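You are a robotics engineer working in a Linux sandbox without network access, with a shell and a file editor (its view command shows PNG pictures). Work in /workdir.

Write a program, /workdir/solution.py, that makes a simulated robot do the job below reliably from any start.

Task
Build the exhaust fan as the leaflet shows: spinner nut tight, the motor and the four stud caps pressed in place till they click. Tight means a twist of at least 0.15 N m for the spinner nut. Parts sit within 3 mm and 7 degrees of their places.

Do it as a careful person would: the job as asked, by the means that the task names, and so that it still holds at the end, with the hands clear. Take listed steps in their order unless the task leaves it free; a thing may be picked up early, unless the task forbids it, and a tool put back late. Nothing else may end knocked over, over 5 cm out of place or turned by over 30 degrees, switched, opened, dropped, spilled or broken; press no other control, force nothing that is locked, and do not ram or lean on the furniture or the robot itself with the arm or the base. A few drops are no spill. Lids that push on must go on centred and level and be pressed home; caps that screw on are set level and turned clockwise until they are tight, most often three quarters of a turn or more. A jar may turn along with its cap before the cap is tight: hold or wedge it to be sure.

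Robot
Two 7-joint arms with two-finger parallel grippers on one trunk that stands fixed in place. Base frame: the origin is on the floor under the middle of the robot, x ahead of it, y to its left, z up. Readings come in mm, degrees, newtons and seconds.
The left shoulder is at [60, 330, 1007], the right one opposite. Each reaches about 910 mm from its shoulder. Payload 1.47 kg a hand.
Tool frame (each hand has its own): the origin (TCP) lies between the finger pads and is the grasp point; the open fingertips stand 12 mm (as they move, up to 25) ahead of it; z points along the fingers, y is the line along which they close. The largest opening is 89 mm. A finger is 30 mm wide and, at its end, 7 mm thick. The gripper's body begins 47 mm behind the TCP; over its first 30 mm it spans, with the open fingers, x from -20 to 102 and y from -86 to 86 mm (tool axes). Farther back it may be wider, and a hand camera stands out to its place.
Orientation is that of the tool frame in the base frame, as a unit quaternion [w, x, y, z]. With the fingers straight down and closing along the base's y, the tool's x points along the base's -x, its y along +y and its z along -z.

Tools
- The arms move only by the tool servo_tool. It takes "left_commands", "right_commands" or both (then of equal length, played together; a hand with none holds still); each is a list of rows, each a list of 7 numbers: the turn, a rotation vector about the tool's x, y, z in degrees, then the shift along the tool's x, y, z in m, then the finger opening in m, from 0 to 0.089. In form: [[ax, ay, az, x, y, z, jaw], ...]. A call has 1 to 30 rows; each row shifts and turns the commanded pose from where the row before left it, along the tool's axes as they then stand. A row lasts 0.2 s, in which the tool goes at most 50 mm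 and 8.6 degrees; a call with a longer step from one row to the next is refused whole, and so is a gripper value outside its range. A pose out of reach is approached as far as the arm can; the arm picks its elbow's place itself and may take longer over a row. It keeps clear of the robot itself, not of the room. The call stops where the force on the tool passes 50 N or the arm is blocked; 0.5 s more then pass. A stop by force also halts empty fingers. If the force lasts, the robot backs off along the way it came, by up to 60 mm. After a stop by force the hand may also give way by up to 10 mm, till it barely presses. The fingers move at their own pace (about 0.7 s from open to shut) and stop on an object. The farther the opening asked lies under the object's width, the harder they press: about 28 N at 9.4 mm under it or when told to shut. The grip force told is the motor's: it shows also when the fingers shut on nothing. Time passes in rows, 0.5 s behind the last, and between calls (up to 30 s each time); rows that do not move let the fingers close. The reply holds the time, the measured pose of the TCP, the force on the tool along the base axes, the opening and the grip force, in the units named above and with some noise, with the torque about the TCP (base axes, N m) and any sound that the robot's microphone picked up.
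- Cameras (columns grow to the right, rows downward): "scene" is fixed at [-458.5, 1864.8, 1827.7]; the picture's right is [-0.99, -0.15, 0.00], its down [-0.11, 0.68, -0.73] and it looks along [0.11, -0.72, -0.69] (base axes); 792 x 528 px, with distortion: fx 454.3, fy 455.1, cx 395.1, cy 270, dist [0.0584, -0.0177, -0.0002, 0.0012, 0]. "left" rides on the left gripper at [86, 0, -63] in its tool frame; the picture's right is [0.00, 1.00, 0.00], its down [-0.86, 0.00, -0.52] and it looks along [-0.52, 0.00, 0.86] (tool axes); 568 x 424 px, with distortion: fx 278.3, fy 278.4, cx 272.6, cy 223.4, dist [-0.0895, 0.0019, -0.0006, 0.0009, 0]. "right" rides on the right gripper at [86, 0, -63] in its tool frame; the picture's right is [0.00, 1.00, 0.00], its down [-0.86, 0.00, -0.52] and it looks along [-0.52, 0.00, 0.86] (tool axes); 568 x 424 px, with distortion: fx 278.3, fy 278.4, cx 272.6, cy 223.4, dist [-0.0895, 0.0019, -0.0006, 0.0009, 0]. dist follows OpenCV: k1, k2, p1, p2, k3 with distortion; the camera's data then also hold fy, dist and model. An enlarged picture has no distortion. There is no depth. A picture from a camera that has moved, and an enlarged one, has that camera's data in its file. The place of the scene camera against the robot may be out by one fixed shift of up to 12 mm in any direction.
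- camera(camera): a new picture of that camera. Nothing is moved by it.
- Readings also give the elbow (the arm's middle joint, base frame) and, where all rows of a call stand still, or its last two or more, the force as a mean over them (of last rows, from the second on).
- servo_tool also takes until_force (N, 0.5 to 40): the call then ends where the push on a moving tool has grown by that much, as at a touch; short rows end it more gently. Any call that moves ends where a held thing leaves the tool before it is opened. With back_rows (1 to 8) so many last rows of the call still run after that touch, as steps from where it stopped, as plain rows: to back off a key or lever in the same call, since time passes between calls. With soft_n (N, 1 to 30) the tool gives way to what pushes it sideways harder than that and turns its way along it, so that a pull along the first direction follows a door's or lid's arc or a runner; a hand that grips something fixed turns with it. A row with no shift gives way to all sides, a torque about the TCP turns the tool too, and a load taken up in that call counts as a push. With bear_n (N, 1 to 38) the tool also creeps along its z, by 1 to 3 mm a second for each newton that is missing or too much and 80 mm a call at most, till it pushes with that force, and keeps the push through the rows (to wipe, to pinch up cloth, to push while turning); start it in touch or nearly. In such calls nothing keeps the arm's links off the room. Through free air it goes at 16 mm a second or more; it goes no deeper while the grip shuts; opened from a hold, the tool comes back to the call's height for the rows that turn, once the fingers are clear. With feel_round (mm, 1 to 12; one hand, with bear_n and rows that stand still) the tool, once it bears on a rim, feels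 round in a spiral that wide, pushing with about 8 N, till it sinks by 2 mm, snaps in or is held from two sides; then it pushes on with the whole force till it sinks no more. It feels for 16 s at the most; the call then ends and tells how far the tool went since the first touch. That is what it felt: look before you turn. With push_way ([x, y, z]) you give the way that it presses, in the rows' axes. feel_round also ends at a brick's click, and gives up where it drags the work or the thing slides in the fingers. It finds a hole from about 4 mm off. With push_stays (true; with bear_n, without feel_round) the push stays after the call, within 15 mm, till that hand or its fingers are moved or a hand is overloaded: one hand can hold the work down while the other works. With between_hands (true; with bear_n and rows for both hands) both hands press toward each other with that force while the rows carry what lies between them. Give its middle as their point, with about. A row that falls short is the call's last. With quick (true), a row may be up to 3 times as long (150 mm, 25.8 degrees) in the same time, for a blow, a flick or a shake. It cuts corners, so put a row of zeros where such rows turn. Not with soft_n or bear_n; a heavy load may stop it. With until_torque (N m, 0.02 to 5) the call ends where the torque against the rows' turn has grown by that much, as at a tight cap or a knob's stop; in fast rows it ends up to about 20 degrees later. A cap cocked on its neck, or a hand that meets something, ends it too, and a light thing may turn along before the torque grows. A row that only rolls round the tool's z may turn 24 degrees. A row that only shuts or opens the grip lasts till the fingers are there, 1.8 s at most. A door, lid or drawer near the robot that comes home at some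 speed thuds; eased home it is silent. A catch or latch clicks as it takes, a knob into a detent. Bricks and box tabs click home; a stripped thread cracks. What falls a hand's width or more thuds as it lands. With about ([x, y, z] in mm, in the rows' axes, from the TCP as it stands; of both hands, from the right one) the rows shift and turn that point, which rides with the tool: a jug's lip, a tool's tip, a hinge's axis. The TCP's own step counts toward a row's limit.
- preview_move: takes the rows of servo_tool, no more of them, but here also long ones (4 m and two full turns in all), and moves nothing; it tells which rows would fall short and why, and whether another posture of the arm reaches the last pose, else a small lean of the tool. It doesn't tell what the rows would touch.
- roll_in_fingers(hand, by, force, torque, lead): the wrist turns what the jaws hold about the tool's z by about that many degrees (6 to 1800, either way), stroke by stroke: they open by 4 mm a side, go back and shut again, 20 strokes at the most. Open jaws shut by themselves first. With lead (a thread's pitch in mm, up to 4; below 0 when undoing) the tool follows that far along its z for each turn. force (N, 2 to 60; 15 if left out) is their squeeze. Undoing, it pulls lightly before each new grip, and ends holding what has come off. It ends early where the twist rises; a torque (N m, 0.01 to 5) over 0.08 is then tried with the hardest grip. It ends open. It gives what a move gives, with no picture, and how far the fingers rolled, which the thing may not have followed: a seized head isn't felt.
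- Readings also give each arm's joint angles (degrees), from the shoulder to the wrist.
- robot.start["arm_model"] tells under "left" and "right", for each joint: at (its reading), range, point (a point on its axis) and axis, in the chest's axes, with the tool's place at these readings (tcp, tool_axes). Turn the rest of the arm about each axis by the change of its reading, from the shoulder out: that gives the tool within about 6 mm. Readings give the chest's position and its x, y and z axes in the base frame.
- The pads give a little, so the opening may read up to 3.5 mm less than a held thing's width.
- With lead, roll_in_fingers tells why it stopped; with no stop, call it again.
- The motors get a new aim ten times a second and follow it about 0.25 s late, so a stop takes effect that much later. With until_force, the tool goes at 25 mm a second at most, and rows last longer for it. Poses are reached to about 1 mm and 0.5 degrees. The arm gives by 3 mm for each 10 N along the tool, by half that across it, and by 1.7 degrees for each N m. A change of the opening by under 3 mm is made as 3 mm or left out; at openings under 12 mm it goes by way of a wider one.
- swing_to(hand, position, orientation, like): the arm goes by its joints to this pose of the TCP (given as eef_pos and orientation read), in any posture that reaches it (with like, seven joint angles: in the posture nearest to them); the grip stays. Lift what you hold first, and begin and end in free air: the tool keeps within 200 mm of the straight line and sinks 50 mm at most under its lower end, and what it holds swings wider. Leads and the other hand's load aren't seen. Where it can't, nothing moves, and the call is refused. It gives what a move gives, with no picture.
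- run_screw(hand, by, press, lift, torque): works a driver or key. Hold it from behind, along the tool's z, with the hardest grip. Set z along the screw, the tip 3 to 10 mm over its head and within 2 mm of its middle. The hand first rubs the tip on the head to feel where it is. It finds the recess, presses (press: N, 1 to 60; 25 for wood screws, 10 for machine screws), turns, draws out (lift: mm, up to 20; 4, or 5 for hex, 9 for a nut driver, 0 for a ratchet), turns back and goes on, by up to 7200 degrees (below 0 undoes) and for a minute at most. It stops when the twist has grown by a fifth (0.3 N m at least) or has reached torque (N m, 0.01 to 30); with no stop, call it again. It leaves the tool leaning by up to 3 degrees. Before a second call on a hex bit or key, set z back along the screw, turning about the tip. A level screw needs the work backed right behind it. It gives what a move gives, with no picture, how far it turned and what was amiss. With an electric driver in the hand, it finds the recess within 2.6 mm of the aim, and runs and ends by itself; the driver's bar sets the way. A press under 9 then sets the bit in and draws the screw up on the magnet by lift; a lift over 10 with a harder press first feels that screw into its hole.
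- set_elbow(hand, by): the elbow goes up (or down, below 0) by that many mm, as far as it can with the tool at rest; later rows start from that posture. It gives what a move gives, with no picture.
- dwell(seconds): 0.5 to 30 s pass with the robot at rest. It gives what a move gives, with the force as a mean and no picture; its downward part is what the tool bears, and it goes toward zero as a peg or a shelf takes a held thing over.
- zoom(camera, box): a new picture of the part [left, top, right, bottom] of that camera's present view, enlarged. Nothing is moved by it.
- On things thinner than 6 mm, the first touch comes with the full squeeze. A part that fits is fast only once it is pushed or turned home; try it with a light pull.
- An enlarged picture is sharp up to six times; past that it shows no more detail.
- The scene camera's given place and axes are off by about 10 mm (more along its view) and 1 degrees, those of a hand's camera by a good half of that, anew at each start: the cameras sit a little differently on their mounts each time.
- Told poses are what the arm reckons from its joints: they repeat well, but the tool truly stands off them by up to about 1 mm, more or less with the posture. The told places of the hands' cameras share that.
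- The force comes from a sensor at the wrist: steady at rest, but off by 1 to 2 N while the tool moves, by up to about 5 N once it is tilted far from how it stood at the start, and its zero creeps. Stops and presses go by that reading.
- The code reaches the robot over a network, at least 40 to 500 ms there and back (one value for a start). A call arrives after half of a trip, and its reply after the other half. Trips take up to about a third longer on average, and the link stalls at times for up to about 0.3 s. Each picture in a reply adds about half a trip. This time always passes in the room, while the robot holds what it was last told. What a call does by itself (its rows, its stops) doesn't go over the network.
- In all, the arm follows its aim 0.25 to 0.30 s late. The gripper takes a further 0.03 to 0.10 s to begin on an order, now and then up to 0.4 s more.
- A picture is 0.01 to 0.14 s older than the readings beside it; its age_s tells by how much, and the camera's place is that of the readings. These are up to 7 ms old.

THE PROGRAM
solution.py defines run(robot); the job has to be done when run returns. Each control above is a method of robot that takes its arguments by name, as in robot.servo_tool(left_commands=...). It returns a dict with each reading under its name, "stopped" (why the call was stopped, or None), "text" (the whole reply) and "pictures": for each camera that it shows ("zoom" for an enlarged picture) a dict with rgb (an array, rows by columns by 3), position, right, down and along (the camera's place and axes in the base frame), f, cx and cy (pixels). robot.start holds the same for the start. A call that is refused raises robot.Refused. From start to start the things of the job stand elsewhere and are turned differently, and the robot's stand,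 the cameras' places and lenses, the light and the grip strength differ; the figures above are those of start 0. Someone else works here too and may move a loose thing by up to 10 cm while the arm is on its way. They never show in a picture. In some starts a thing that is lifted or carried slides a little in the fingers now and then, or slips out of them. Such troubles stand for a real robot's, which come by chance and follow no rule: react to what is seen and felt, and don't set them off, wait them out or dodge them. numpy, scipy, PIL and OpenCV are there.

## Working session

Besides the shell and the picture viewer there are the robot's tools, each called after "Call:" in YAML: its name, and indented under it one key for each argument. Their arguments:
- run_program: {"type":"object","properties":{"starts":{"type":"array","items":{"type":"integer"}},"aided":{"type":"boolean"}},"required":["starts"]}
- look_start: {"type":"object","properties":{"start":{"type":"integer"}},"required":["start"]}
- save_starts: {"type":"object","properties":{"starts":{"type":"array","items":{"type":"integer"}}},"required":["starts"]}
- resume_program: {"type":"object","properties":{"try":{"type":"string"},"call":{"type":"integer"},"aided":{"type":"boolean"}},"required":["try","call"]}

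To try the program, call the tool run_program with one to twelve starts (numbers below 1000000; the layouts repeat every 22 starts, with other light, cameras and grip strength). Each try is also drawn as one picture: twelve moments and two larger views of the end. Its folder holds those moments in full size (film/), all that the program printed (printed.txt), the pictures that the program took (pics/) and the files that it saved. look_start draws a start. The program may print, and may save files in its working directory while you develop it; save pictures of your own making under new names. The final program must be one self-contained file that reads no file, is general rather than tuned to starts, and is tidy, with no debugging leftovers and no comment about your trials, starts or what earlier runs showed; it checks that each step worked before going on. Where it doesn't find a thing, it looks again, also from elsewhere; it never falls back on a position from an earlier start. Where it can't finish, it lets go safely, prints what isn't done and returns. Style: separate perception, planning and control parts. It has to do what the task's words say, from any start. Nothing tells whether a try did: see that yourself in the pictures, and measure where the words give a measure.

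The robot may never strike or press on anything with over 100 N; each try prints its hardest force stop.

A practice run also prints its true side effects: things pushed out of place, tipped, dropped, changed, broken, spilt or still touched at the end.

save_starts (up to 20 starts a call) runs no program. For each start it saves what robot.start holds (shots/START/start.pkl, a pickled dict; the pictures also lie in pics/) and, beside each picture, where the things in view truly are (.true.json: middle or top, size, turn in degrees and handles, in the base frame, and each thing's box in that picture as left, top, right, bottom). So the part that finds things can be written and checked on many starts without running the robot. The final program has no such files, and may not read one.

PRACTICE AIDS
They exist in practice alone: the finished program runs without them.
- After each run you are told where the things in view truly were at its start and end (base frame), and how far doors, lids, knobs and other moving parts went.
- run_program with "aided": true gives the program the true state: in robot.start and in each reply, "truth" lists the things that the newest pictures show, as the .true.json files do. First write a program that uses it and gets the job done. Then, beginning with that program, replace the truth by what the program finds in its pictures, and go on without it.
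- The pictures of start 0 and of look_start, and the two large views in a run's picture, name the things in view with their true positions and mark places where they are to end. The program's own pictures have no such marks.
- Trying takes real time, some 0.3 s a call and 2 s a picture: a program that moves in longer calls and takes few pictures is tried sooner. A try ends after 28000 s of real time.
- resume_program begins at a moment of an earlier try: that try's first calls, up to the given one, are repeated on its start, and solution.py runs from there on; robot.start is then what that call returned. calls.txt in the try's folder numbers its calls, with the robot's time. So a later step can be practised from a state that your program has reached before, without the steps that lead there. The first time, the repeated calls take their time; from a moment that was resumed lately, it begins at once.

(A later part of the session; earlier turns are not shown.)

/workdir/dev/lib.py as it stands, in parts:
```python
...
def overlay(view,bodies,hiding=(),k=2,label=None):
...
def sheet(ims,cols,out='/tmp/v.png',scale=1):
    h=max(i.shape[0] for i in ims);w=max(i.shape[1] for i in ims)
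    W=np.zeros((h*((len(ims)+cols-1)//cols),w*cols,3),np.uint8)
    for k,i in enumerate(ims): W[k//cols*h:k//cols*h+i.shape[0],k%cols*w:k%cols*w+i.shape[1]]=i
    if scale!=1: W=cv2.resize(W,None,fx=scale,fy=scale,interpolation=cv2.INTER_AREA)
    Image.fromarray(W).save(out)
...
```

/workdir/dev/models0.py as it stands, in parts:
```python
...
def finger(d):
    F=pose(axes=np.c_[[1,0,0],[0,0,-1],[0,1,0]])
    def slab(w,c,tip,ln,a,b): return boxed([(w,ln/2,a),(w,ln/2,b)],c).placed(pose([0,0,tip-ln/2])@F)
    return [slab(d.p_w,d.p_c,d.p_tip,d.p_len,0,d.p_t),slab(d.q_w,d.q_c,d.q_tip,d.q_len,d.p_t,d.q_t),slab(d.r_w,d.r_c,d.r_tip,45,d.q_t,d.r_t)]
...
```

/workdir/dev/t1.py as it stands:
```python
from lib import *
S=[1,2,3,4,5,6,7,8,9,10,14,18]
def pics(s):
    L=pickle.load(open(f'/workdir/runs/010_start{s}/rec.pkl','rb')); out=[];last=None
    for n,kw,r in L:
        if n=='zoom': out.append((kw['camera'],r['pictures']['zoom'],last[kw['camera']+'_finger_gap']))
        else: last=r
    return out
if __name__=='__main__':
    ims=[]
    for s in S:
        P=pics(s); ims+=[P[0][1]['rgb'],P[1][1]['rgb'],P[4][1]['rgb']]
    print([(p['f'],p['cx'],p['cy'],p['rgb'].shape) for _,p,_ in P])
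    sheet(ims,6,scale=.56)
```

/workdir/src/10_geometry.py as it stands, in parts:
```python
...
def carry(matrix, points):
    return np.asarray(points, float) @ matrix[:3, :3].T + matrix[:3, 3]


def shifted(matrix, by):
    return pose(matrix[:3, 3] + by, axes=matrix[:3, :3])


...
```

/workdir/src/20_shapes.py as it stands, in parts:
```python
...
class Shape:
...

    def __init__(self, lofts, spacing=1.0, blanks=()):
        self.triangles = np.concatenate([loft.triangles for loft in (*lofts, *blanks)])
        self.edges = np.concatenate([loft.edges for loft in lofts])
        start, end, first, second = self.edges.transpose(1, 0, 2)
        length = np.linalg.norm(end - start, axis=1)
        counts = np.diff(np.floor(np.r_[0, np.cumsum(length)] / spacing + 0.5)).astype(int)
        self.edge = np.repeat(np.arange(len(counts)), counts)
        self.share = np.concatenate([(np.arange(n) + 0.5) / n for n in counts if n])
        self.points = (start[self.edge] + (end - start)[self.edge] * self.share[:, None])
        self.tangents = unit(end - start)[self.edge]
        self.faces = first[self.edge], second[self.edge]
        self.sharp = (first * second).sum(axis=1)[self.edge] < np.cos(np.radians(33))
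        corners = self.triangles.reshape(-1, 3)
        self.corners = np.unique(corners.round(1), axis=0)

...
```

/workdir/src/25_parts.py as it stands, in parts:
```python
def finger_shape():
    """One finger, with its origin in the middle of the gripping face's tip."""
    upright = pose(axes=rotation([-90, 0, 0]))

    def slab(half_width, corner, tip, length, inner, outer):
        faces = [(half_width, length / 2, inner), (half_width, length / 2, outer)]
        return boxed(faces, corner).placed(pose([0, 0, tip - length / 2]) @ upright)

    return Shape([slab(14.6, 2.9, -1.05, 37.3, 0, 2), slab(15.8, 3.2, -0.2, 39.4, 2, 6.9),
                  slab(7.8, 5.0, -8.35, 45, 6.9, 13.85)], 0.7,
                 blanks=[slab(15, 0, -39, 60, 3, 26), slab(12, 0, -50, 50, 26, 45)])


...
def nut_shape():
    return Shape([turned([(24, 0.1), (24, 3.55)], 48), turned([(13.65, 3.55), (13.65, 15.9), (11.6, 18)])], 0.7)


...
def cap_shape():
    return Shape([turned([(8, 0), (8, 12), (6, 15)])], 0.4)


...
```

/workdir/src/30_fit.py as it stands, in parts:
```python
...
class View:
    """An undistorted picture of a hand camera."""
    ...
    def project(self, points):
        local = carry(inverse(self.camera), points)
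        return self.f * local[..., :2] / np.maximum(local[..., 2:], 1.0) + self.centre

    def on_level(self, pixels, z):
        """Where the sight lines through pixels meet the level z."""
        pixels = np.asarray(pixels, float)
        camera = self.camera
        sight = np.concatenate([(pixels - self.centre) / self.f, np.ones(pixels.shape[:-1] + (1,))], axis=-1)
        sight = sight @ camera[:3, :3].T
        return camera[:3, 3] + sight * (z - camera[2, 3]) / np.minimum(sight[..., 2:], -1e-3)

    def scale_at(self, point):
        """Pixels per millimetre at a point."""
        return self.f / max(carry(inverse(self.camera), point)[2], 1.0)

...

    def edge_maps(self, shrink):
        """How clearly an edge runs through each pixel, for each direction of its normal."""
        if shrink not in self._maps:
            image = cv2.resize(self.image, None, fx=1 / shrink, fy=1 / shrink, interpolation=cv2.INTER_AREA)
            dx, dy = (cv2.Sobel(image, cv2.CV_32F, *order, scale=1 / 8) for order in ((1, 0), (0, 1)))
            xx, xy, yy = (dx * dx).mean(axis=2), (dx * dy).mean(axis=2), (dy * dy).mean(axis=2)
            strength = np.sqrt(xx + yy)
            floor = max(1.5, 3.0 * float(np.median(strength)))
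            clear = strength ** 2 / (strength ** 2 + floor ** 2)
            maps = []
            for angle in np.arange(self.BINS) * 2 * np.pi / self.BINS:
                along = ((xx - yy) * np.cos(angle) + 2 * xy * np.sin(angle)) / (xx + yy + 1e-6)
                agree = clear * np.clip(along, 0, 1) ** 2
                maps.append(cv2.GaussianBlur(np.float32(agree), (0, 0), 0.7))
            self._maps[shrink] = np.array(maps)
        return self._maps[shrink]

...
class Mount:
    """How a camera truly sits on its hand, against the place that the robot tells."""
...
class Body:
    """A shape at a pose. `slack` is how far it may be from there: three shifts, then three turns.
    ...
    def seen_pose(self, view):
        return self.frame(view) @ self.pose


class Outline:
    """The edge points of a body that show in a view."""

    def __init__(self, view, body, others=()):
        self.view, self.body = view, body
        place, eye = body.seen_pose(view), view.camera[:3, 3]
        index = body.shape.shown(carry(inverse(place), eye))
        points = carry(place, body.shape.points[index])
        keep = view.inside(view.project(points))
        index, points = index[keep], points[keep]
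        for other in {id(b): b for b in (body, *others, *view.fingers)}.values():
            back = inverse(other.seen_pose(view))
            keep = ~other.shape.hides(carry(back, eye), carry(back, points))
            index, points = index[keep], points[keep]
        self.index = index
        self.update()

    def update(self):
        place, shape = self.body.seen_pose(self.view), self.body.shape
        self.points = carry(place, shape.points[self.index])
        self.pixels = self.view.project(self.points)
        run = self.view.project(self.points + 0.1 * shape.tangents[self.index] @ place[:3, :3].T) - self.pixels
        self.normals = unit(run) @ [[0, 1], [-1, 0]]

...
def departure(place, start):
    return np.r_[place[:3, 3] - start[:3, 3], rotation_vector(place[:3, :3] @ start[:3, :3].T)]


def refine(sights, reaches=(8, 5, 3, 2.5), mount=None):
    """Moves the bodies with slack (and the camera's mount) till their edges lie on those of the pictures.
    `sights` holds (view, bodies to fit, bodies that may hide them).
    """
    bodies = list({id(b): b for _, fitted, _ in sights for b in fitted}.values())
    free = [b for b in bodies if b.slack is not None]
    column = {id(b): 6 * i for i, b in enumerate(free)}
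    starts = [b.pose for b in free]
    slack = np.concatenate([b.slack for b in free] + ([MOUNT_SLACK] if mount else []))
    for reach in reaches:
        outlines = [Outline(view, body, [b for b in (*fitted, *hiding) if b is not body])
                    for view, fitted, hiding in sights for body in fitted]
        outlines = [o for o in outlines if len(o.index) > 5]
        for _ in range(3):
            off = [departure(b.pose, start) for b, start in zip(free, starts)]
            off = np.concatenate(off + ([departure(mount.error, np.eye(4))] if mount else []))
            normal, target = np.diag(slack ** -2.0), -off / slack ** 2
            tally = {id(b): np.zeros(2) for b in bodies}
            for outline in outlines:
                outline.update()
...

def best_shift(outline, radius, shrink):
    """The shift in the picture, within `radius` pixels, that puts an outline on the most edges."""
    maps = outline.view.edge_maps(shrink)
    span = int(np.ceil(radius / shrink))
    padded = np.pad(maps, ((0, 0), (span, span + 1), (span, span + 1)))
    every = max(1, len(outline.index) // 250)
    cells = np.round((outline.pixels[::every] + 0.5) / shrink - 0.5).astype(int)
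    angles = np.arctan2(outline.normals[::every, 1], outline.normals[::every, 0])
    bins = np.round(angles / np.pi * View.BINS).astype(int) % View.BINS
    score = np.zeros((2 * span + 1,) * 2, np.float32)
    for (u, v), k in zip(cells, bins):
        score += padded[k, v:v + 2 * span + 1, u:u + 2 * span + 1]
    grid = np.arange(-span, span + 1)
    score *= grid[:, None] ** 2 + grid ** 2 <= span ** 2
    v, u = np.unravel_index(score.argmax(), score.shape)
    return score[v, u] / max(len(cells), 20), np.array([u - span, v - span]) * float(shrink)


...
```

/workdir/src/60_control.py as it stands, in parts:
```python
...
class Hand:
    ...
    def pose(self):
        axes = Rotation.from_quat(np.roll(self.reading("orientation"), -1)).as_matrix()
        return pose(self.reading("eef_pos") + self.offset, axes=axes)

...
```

View /tmp/v.png

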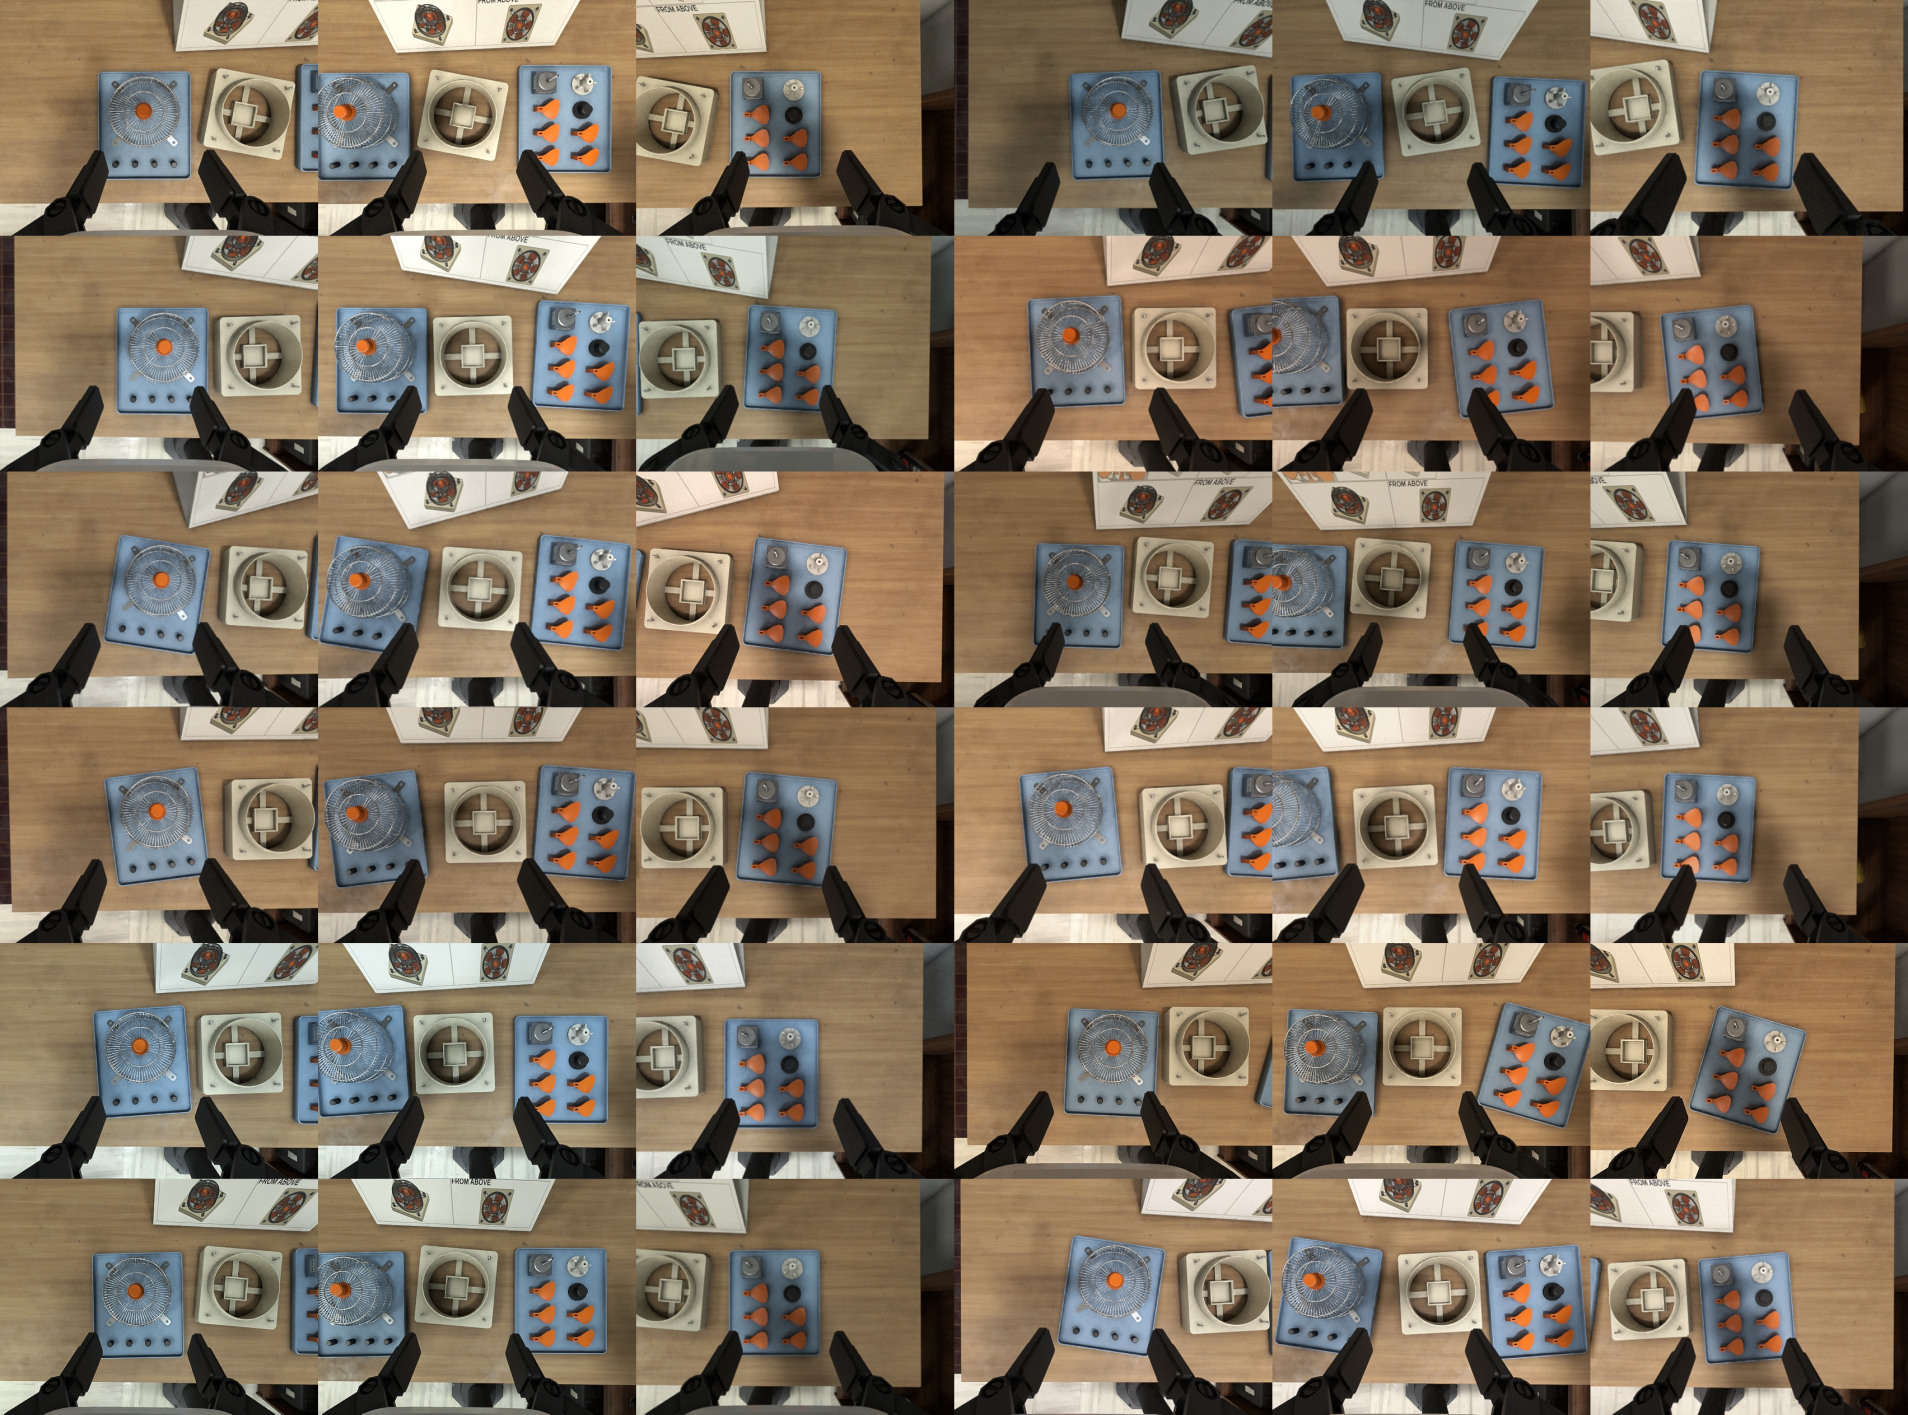

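```bash
cd /workdir; python3 - <<'E'
s=open('/workdir/src/30_fit.py').read()
a=s.index('def best_shift')
s=s[:a]+'''def best_shift(outlines, radius, shrink):
    """The shift in the picture, within `radius` pixels, that puts outlines on the most edges."""
    span = int(np.ceil(radius / shrink))
    padded = np.pad(outlines[0].view.edge_maps(shrink), ((0, 0), (span, span + 1), (span, span + 1)))
    pixels, normals = np.vstack([o.pixels for o in outlines]), np.vstack([o.normals for o in outlines])
    every = max(1, len(pixels) // 300)
    cells = np.round((pixels[::every] + 0.5) / shrink - 0.5).astype(int)
    bins = np.round(np.arctan2(normals[::every, 1], normals[::every, 0]) / np.pi * View.BINS).astype(int)
    score = np.zeros((2 * span + 1,) * 2, np.float32)
    for (u, v), k in zip(cells, bins % View.BINS):
        score += padded[k, v:v + 2 * span + 1, u:u + 2 * span + 1]
    grid = np.arange(-span, span + 1)
    score *= grid[:, None] ** 2 + grid ** 2 <= span ** 2
    v, u = np.unravel_index(score.argmax(), score.shape)
    return score[v, u] / max(len(cells), 20), np.array([u - span, v - span]) * float(shrink)


def search(view, body, radius, turns=(0.0,), hiding=()):
    """Slides and turns a standing body over its level to where it suits the picture best."""
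    start = body.pose
    middle = carry(start, body.shape.corners.mean(axis=0))
    scale = view.scale_at(middle)
    shrink = int(np.clip(round(scale * 0.5), 1, 4))
    best = 0.0, start
    for turn in turns:
        place = pose(middle, turn) @ shifted(start, -middle)
        outline = Outline(view, Body(body.shape, place), hiding)
        if len(outline.index) > 15:
            score, shift = best_shift([outline], radius * scale, shrink)
            if score > best[0]:
                best = score, shifted(place, view.on_level(view.project(middle) + shift, middle[2]) - middle)
    body.pose = best[1]
    return best[0]


def calibrate(views):
    """Finds the camera's mount from pictures of the fingers; tells how well they then fit."""
    view, mount = views[0], views[0].mount
    best = -1.0, None
    for depth in np.arange(-18, 19, 3):
        mount.error = pose(UP * depth)
        scale = view.scale_at(carry(view.tool, UP * 10))
        score, shift = best_shift([Outline(view, finger) for finger in view.fingers], 18 * scale, 2)
        if score > best[0]:
            best = score, pose([*(-shift / scale), depth])
    mount.error = best[1]
    refine([(v, v.fingers, []) for v in views], (14, 10, 7, 5, 3, 2.5), mount)
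    return min(finger.support for v in views for finger in v.fingers)
'''
open('/workdir/src/30_fit.py','w').write(s)
E
cat > dev/t2.py <<'E'
from t1 import *
ims=[]
for s in S:
    P=pics(s)
    for a,b in ((3,2),(6,5)):
        M=Mount(); V=[View(P[i][1],M,P[i][2]) for i in (a,b)]
        t=time.time(); sup=calibrate(V); print(s,P[a][0],round(sup,2),departure(M.error,np.eye(4)).round(2),[round(f.support,2) for v in V for f in v.fingers],round(time.time()-t,1))
        ims.append(overlay(V[0],V[0].fingers,k=1))
sheet(ims,6,scale=.56)
E
cd dev; python3 t2.py
```

```text
1 left 0.62 [-5.29  3.16 -0.92  0.14  0.25  0.17] [np.float64(0.71), np.float64(0.73), np.float64(0.62), np.float64(0.66)] 0.2
1 right 0.19 [ -9.85  -2.78 -14.58  -0.08  -0.79   0.86] [np.float64(0.19), np.float64(0.19), np.float64(0.37), np.float64(0.21)] 0.2
2 left 0.61 [-1.22 -7.34 -2.43  0.55 -0.27 -0.08] [np.float64(0.66), np.float64(0.68), np.float64(0.62), np.float64(0.61)] 0.2
2 right 0.62 [-9.800e-01  4.270e+00  1.741e+01 -5.000e-02  1.000e-01 -1.000e-02] [np.float64(0.64), np.float64(0.64), np.float64(0.66), np.float64(0.62)] 0.2
3 left 0.7 [ 2.15  1.2  -5.45 -0.27 -0.2  -0.21] [np.float64(0.71), np.float64(0.71), np.float64(0.72), np.float64(0.7)] 0.2
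3 right 0.4 [  5.32   1.3  -15.7   -0.46   0.35  -0.24] [np.float64(0.54), np.float64(0.4), np.float64(0.41), np.float64(0.48)] 0.2
4 left 0.64 [ 1.4   1.85  4.66 -0.15 -0.09  0.34] [np.float64(0.72), np.float64(0.68), np.float64(0.65), np.float64(0.64)] 0.2
4 right 0.6 [-3.89  0.05  2.83 -0.47 -0.09 -0.71] [np.float64(0.7), np.float64(0.67), np.float64(0.6), np.float64(0.61)] 0.2
5 left 0.65 [0.63 3.07 1.47 0.42 0.65 0.26] [np.float64(0.68), np.float64(0.69), np.float64(0.67), np.float64(0.65)] 0.2
5 right 0.68 [-0.99  0.57  2.31 -0.03 -0.11 -0.53] [np.float64(0.71), np.float64(0.69), np.float64(0.68), np.float64(0.68)] 0.2
6 left 0.62 [ -2.66  -1.08 -13.9   -0.07   0.04  -0.2 ] [np.float64(0.69), np.float64(0.71), np.float64(0.62), np.float64(0.62)] 0.2
6 right 0.63 [ 1.12 -0.81 -1.03 -0.21 -0.6   0.08] [np.float64(0.71), np.float64(0.67), np.float64(0.64), np.float64(0.63)] 0.2
7 left 0.16 [-4.    2.2  -1.09 -0.03 -0.03 -0.25] [np.float64(0.16), np.float64(0.53), np.float64(0.22), np.float64(0.42)] 0.2
7 right 0.14 [ 7.88 -3.65  1.54  0.03  0.3  -0.25] [np.float64(0.14), np.float64(0.6), np.float64(0.42), np.float64(0.57)] 0.2
8 left 0.13 [  9.18  -4.95 -11.5    0.15   0.43  -0.76] [np.float64(0.13), np.float64(0.14), np.float64(0.2), np.float64(0.16)] 0.2
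8 right 0.63 [-0.48 -5.22 -4.12 -0.51 -0.17  0.16] [np.float64(0.71), np.float64(0.69), np.float64(0.65), np.float64(0.63)] 0.2
9 left 0.7 [-1.39 -0.75 -1.63 -0.26 -0.35 -0.21] [np.float64(0.73), np.float64(0.73), np.float64(0.7), np.float64(0.71)] 0.2
9 right 0.62 [-1.68 -1.53  3.6  -0.4  -0.05  0.  ] [np.float64(0.7), np.float64(0.66), np.float64(0.64), np.float64(0.62)] 0.2
10 left 0.68 [ 6.32  3.64 -4.44 -0.   -0.22  0.05] [np.float64(0.79), np.float64(0.72), np.float64(0.71), np.float64(0.68)] 0.2
10 right 0.53 [ 3.46  0.66  2.25  0.02  0.14 -0.68] [np.float64(0.68), np.float64(0.57), np.float64(0.53), np.float64(0.54)] 0.2
14 left 0.7 [ 3.38 -2.75 -6.98 -0.21 -0.12 -0.56] [np.float64(0.82), np.float64(0.73), np.float64(0.72), np.float64(0.7)] 0.2
14 right 0.6 [-1.21  0.31 -5.    0.1  -0.09 -0.1 ] [np.float64(0.71), np.float64(0.68), np.float64(0.62), np.float64(0.6)] 0.2
18 left 0.7 [ 0.99  3.89  2.68 -0.07  0.22 -0.49] [np.float64(0.71), np.float64(0.72), np.float64(0.73), np.float64(0.7)] 0.2
18 right 0.66 [ 0.39 -6.63 -5.29 -0.28 -0.19 -0.3 ] [np.float64(0.72), np.float64(0.66), np.float64(0.68), np.float64(0.67)] 0.2
```

```bash
cd /workdir/dev; cat > t2b.py <<'E'
from t1 import *
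ims=[]
for s,a,b in ((1,6,5),(3,6,5),(7,3,2),(7,6,5),(8,3,2),(10,6,5)):
    P=pics(s); M=Mount(); V=[View(P[i][1],M,P[i][2]) for i in (a,b)]; calibrate(V)
    print([v.told[:3,3].round(1) for v in V],P[a][2],P[b][2],P[a][1]['age_s'])
    ims+=[overlay(v,v.fingers,k=1) for v in V]
sheet(ims,4,scale=.8)
E
python3 t2b.py
```

```text
[array([ 698.8, -179.1, 1050. ]), array([ 698.8, -179. , 1050. ])] 30.1 79.9 0.038
[array([ 699. , -179.2, 1049.4]), array([ 698.1, -179.7, 1049.2])] 29.5 80.0 0.022
[array([ 689.5,   99.5, 1049. ]), array([ 689.5,   99.5, 1049. ])] 30.0 80.2 0.04
[array([ 701. , -179.2, 1050. ]), array([ 701. , -179.2, 1050. ])] 29.6 80.2 0.026
[array([ 690.9,   99.9, 1050.5]), array([ 690.9,   99.9, 1050.6])] 30.0 80.0 0.023
[array([ 701.6, -178.8, 1050.5]), array([ 701.6, -178.7, 1050.5])] 30.1 79.9 0.018
```

View /tmp/v.png

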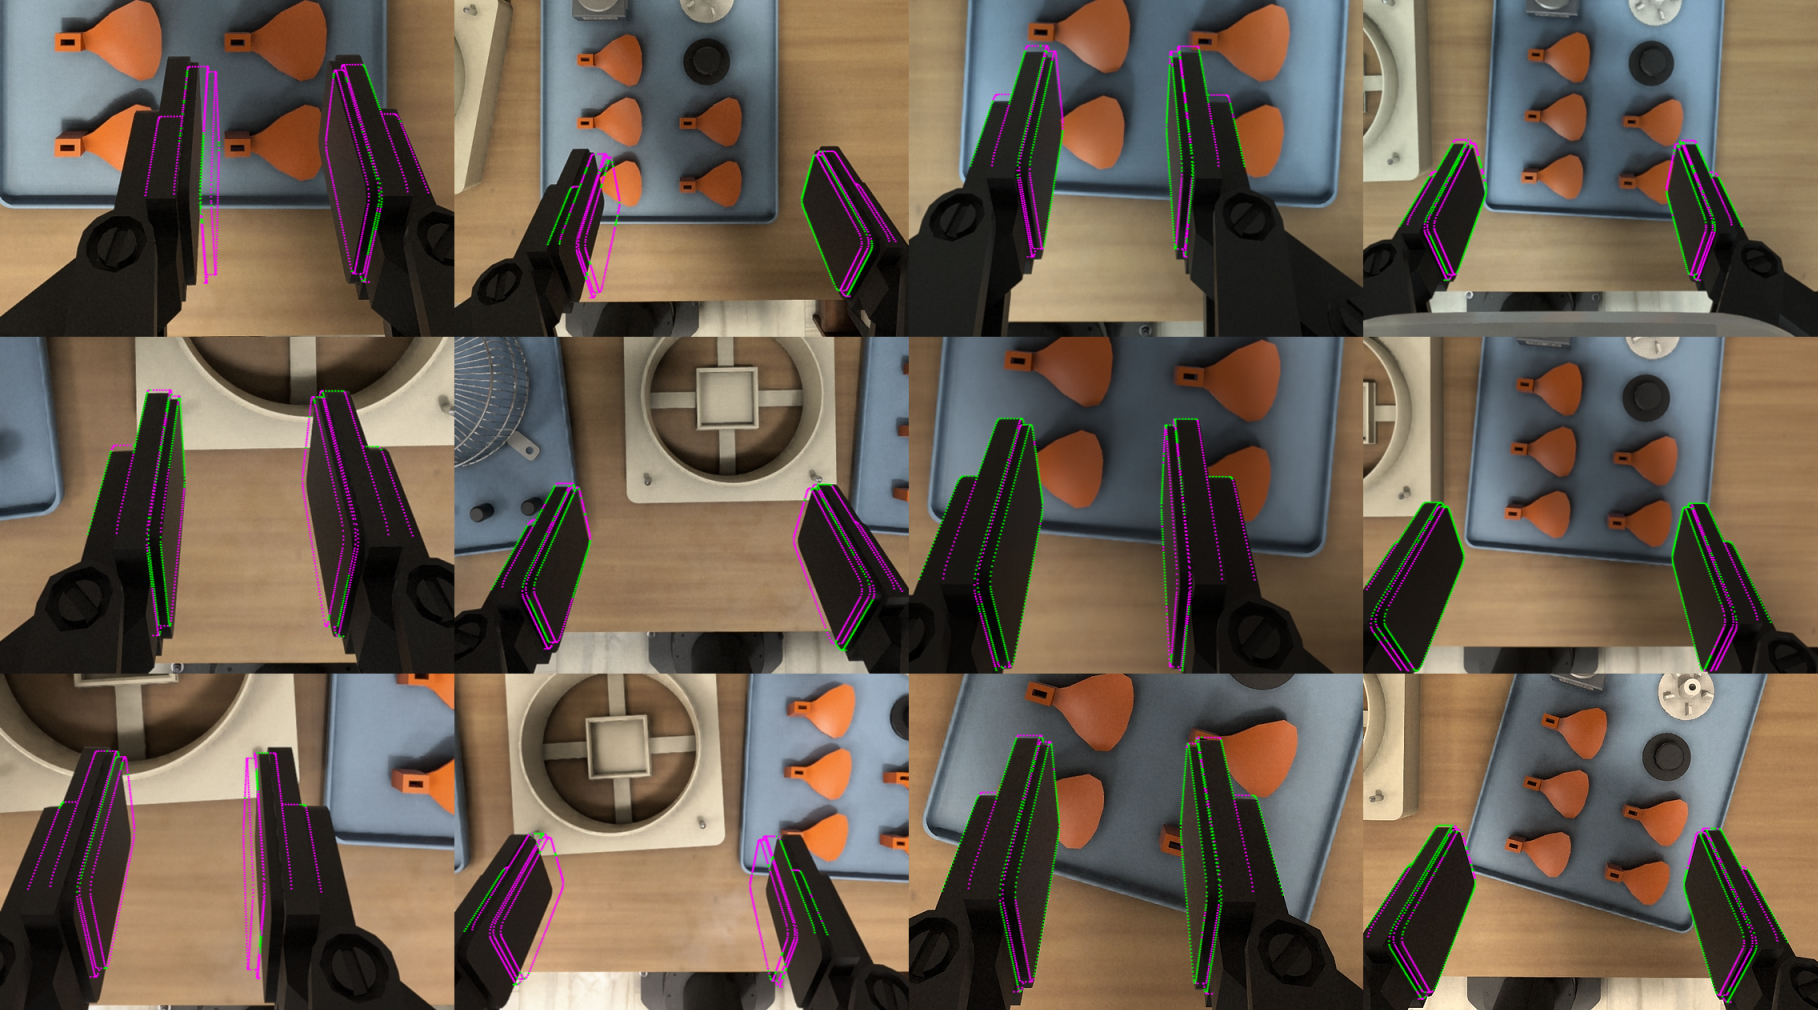

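```bash
cd /workdir; python3 - <<'E'
s=open('/workdir/src/30_fit.py').read()
s=s.replace('''    def edge_maps(self, shrink):''','''    def cover(self, bodies):
        """The pixels that bodies take up."""
        mask = np.zeros(self.size[::-1], np.uint8)
        for body in bodies:
            corners = self.project(carry(body.seen_pose(self), body.shape.triangles))
            for triangle in np.int32(np.clip(corners, -4000, 4000) * 8):
                cv2.fillConvexPoly(mask, triangle, 1, shift=3)
        return mask

    def sample(self, image, pixels):
        u, v = np.clip(np.round(pixels), 0, self.size - 1).astype(int).T
        return image[v, u]

    def edge_maps(self, shrink):''')
s=s.replace('''    """The edge points of a body that show in a view."""

    def __init__(self, view, body, others=()):''','''    """The edge points of a body that show in a view; of a dark body, a rough outline holds only the silhouette."""

    def __init__(self, view, body, others=(), rough=False):''')
s=s.replace('''        self.index = index
        self.update()
''','''        self.index = index
        self.update()
        if rough and body.shape.dark and len(index):
            cover = view.cover([body])
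            sides = [view.sample(cover, self.pixels + reach * self.normals) for reach in (-2.5, 2.5)]
            self.index = index[sides[0] != sides[1]]
            self.update()
''')
s=s.replace("if b is not body])\n","if b is not body], rough=reach > 3)\n")
s=s.replace("Outline(view, Body(body.shape, place), hiding)","Outline(view, Body(body.shape, place), hiding, rough=True)")
s=s.replace("best_shift([Outline(view, finger) for finger in view.fingers], 18 * scale, 2)","best_shift([Outline(view, f, rough=True) for f in view.fingers], 20 * scale, 2)")
s=s.replace("np.arange(-18, 19, 3)","np.arange(-27, 28, 3)")
open('/workdir/src/30_fit.py','w').write(s)
s=open('/workdir/src/20_shapes.py').read()
s=s.replace("spacing=1.0, blanks=()):\n","spacing=1.0, blanks=(), dark=False):\n        self.dark = dark\n")
open('/workdir/src/20_shapes.py','w').write(s)
s=open('/workdir/src/25_parts.py').read()
s=s.replace("slab(7.8, 5.0, -8.35, 45, 6.9, 13.85)], 0.7,","slab(7.8, 5.0, -8.35, 45, 6.9, 13.85)], 0.7, dark=True,")
s=s.replace("(11.6, 18)])], 0.7)","(11.6, 18)])],\n                 0.7, dark=True)").replace("(6, 15)])], 0.4)","(6, 15)])], 0.4, dark=True)")
open('/workdir/src/25_parts.py','w').write(s)
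E
cd dev; sed -i 's/\[round(f.support,2) for/[round(float(f.support),2) for/; s/^ims=\[\]/ims=[]; np.set_printoptions(suppress=True)/' t2.py; python3 t2.py
```

```text
1 left 0.68 [-5.35  3.02 -0.77  0.09  0.29  0.18] [0.71, 0.75, 0.68, 0.7] 0.3
1 right 0.66 [-8.22  1.33 -4.1  -0.02  0.1   0.56] [0.67, 0.83, 0.66, 0.66] 0.3
2 left 0.61 [-1.22 -7.34 -2.43  0.55 -0.27 -0.08] [0.66, 0.68, 0.62, 0.61] 0.3
2 right 0.62 [-0.98  4.27 17.41 -0.05  0.1  -0.01] [0.64, 0.65, 0.66, 0.62] 0.2
3 left 0.7 [ 2.15  1.2  -5.45 -0.27 -0.2  -0.21] [0.71, 0.71, 0.72, 0.7] 0.3
3 right 0.65 [  5.28   0.23 -13.76  -0.38   0.39  -0.21] [0.77, 0.66, 0.69, 0.65] 0.3
4 left 0.64 [ 1.4   1.85  4.66 -0.15 -0.08  0.34] [0.72, 0.68, 0.65, 0.64] 0.3
4 right 0.6 [-3.88  0.04  2.83 -0.48 -0.1  -0.71] [0.7, 0.67, 0.6, 0.6] 0.3
5 left 0.65 [0.63 3.08 1.46 0.43 0.65 0.26] [0.68, 0.69, 0.67, 0.65] 0.2
5 right 0.68 [-0.99  0.59  2.29 -0.02 -0.11 -0.53] [0.7, 0.69, 0.68, 0.68] 0.3
6 left 0.62 [ -2.66  -1.08 -13.9   -0.07   0.04  -0.2 ] [0.69, 0.71, 0.62, 0.62] 0.2
6 right 0.63 [ 1.12 -0.81 -1.03 -0.21 -0.6   0.08] [0.71, 0.67, 0.64, 0.63] 0.2
7 left 0.64 [-4.48  1.37  2.43 -0.45  0.19  0.46] [0.67, 0.74, 0.66, 0.64] 0.3
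7 right 0.62 [ 7.27 -3.89  2.02 -0.12  0.5  -0.36] [0.71, 0.62, 0.66, 0.62] 0.2
8 left 0.68 [ 8.32 -1.16  4.86  0.04  0.1  -0.04] [0.77, 0.68, 0.69, 0.69] 0.2
8 right 0.63 [-0.48 -5.22 -4.12 -0.51 -0.17  0.16] [0.7, 0.69, 0.65, 0.63] 0.3
9 left 0.7 [-1.39 -0.75 -1.64 -0.25 -0.35 -0.21] [0.73, 0.73, 0.7, 0.71] 0.3
9 right 0.62 [-1.67 -1.53  3.59 -0.4  -0.05  0.  ] [0.69, 0.66, 0.65, 0.62] 0.3
10 left 0.68 [ 6.32  3.64 -4.44 -0.   -0.22  0.05] [0.79, 0.72, 0.71, 0.68] 0.3
10 right 0.7 [ 3.47 -0.02  3.19 -0.09  0.14 -0.67] [0.76, 0.7, 0.71, 0.7] 0.3
14 left 0.7 [ 3.36 -2.77 -6.97 -0.22 -0.11 -0.56] [0.81, 0.73, 0.72, 0.7] 0.3
14 right 0.6 [-1.2   0.3  -5.    0.09 -0.09 -0.1 ] [0.71, 0.68, 0.62, 0.6] 0.3
18 left 0.7 [ 0.99  3.89  2.68 -0.07  0.22 -0.49] [0.71, 0.72, 0.73, 0.7] 0.3
18 right 0.66 [ 0.39 -6.63 -5.29 -0.28 -0.19 -0.3 ] [0.72, 0.66, 0.68, 0.67] 0.3
```

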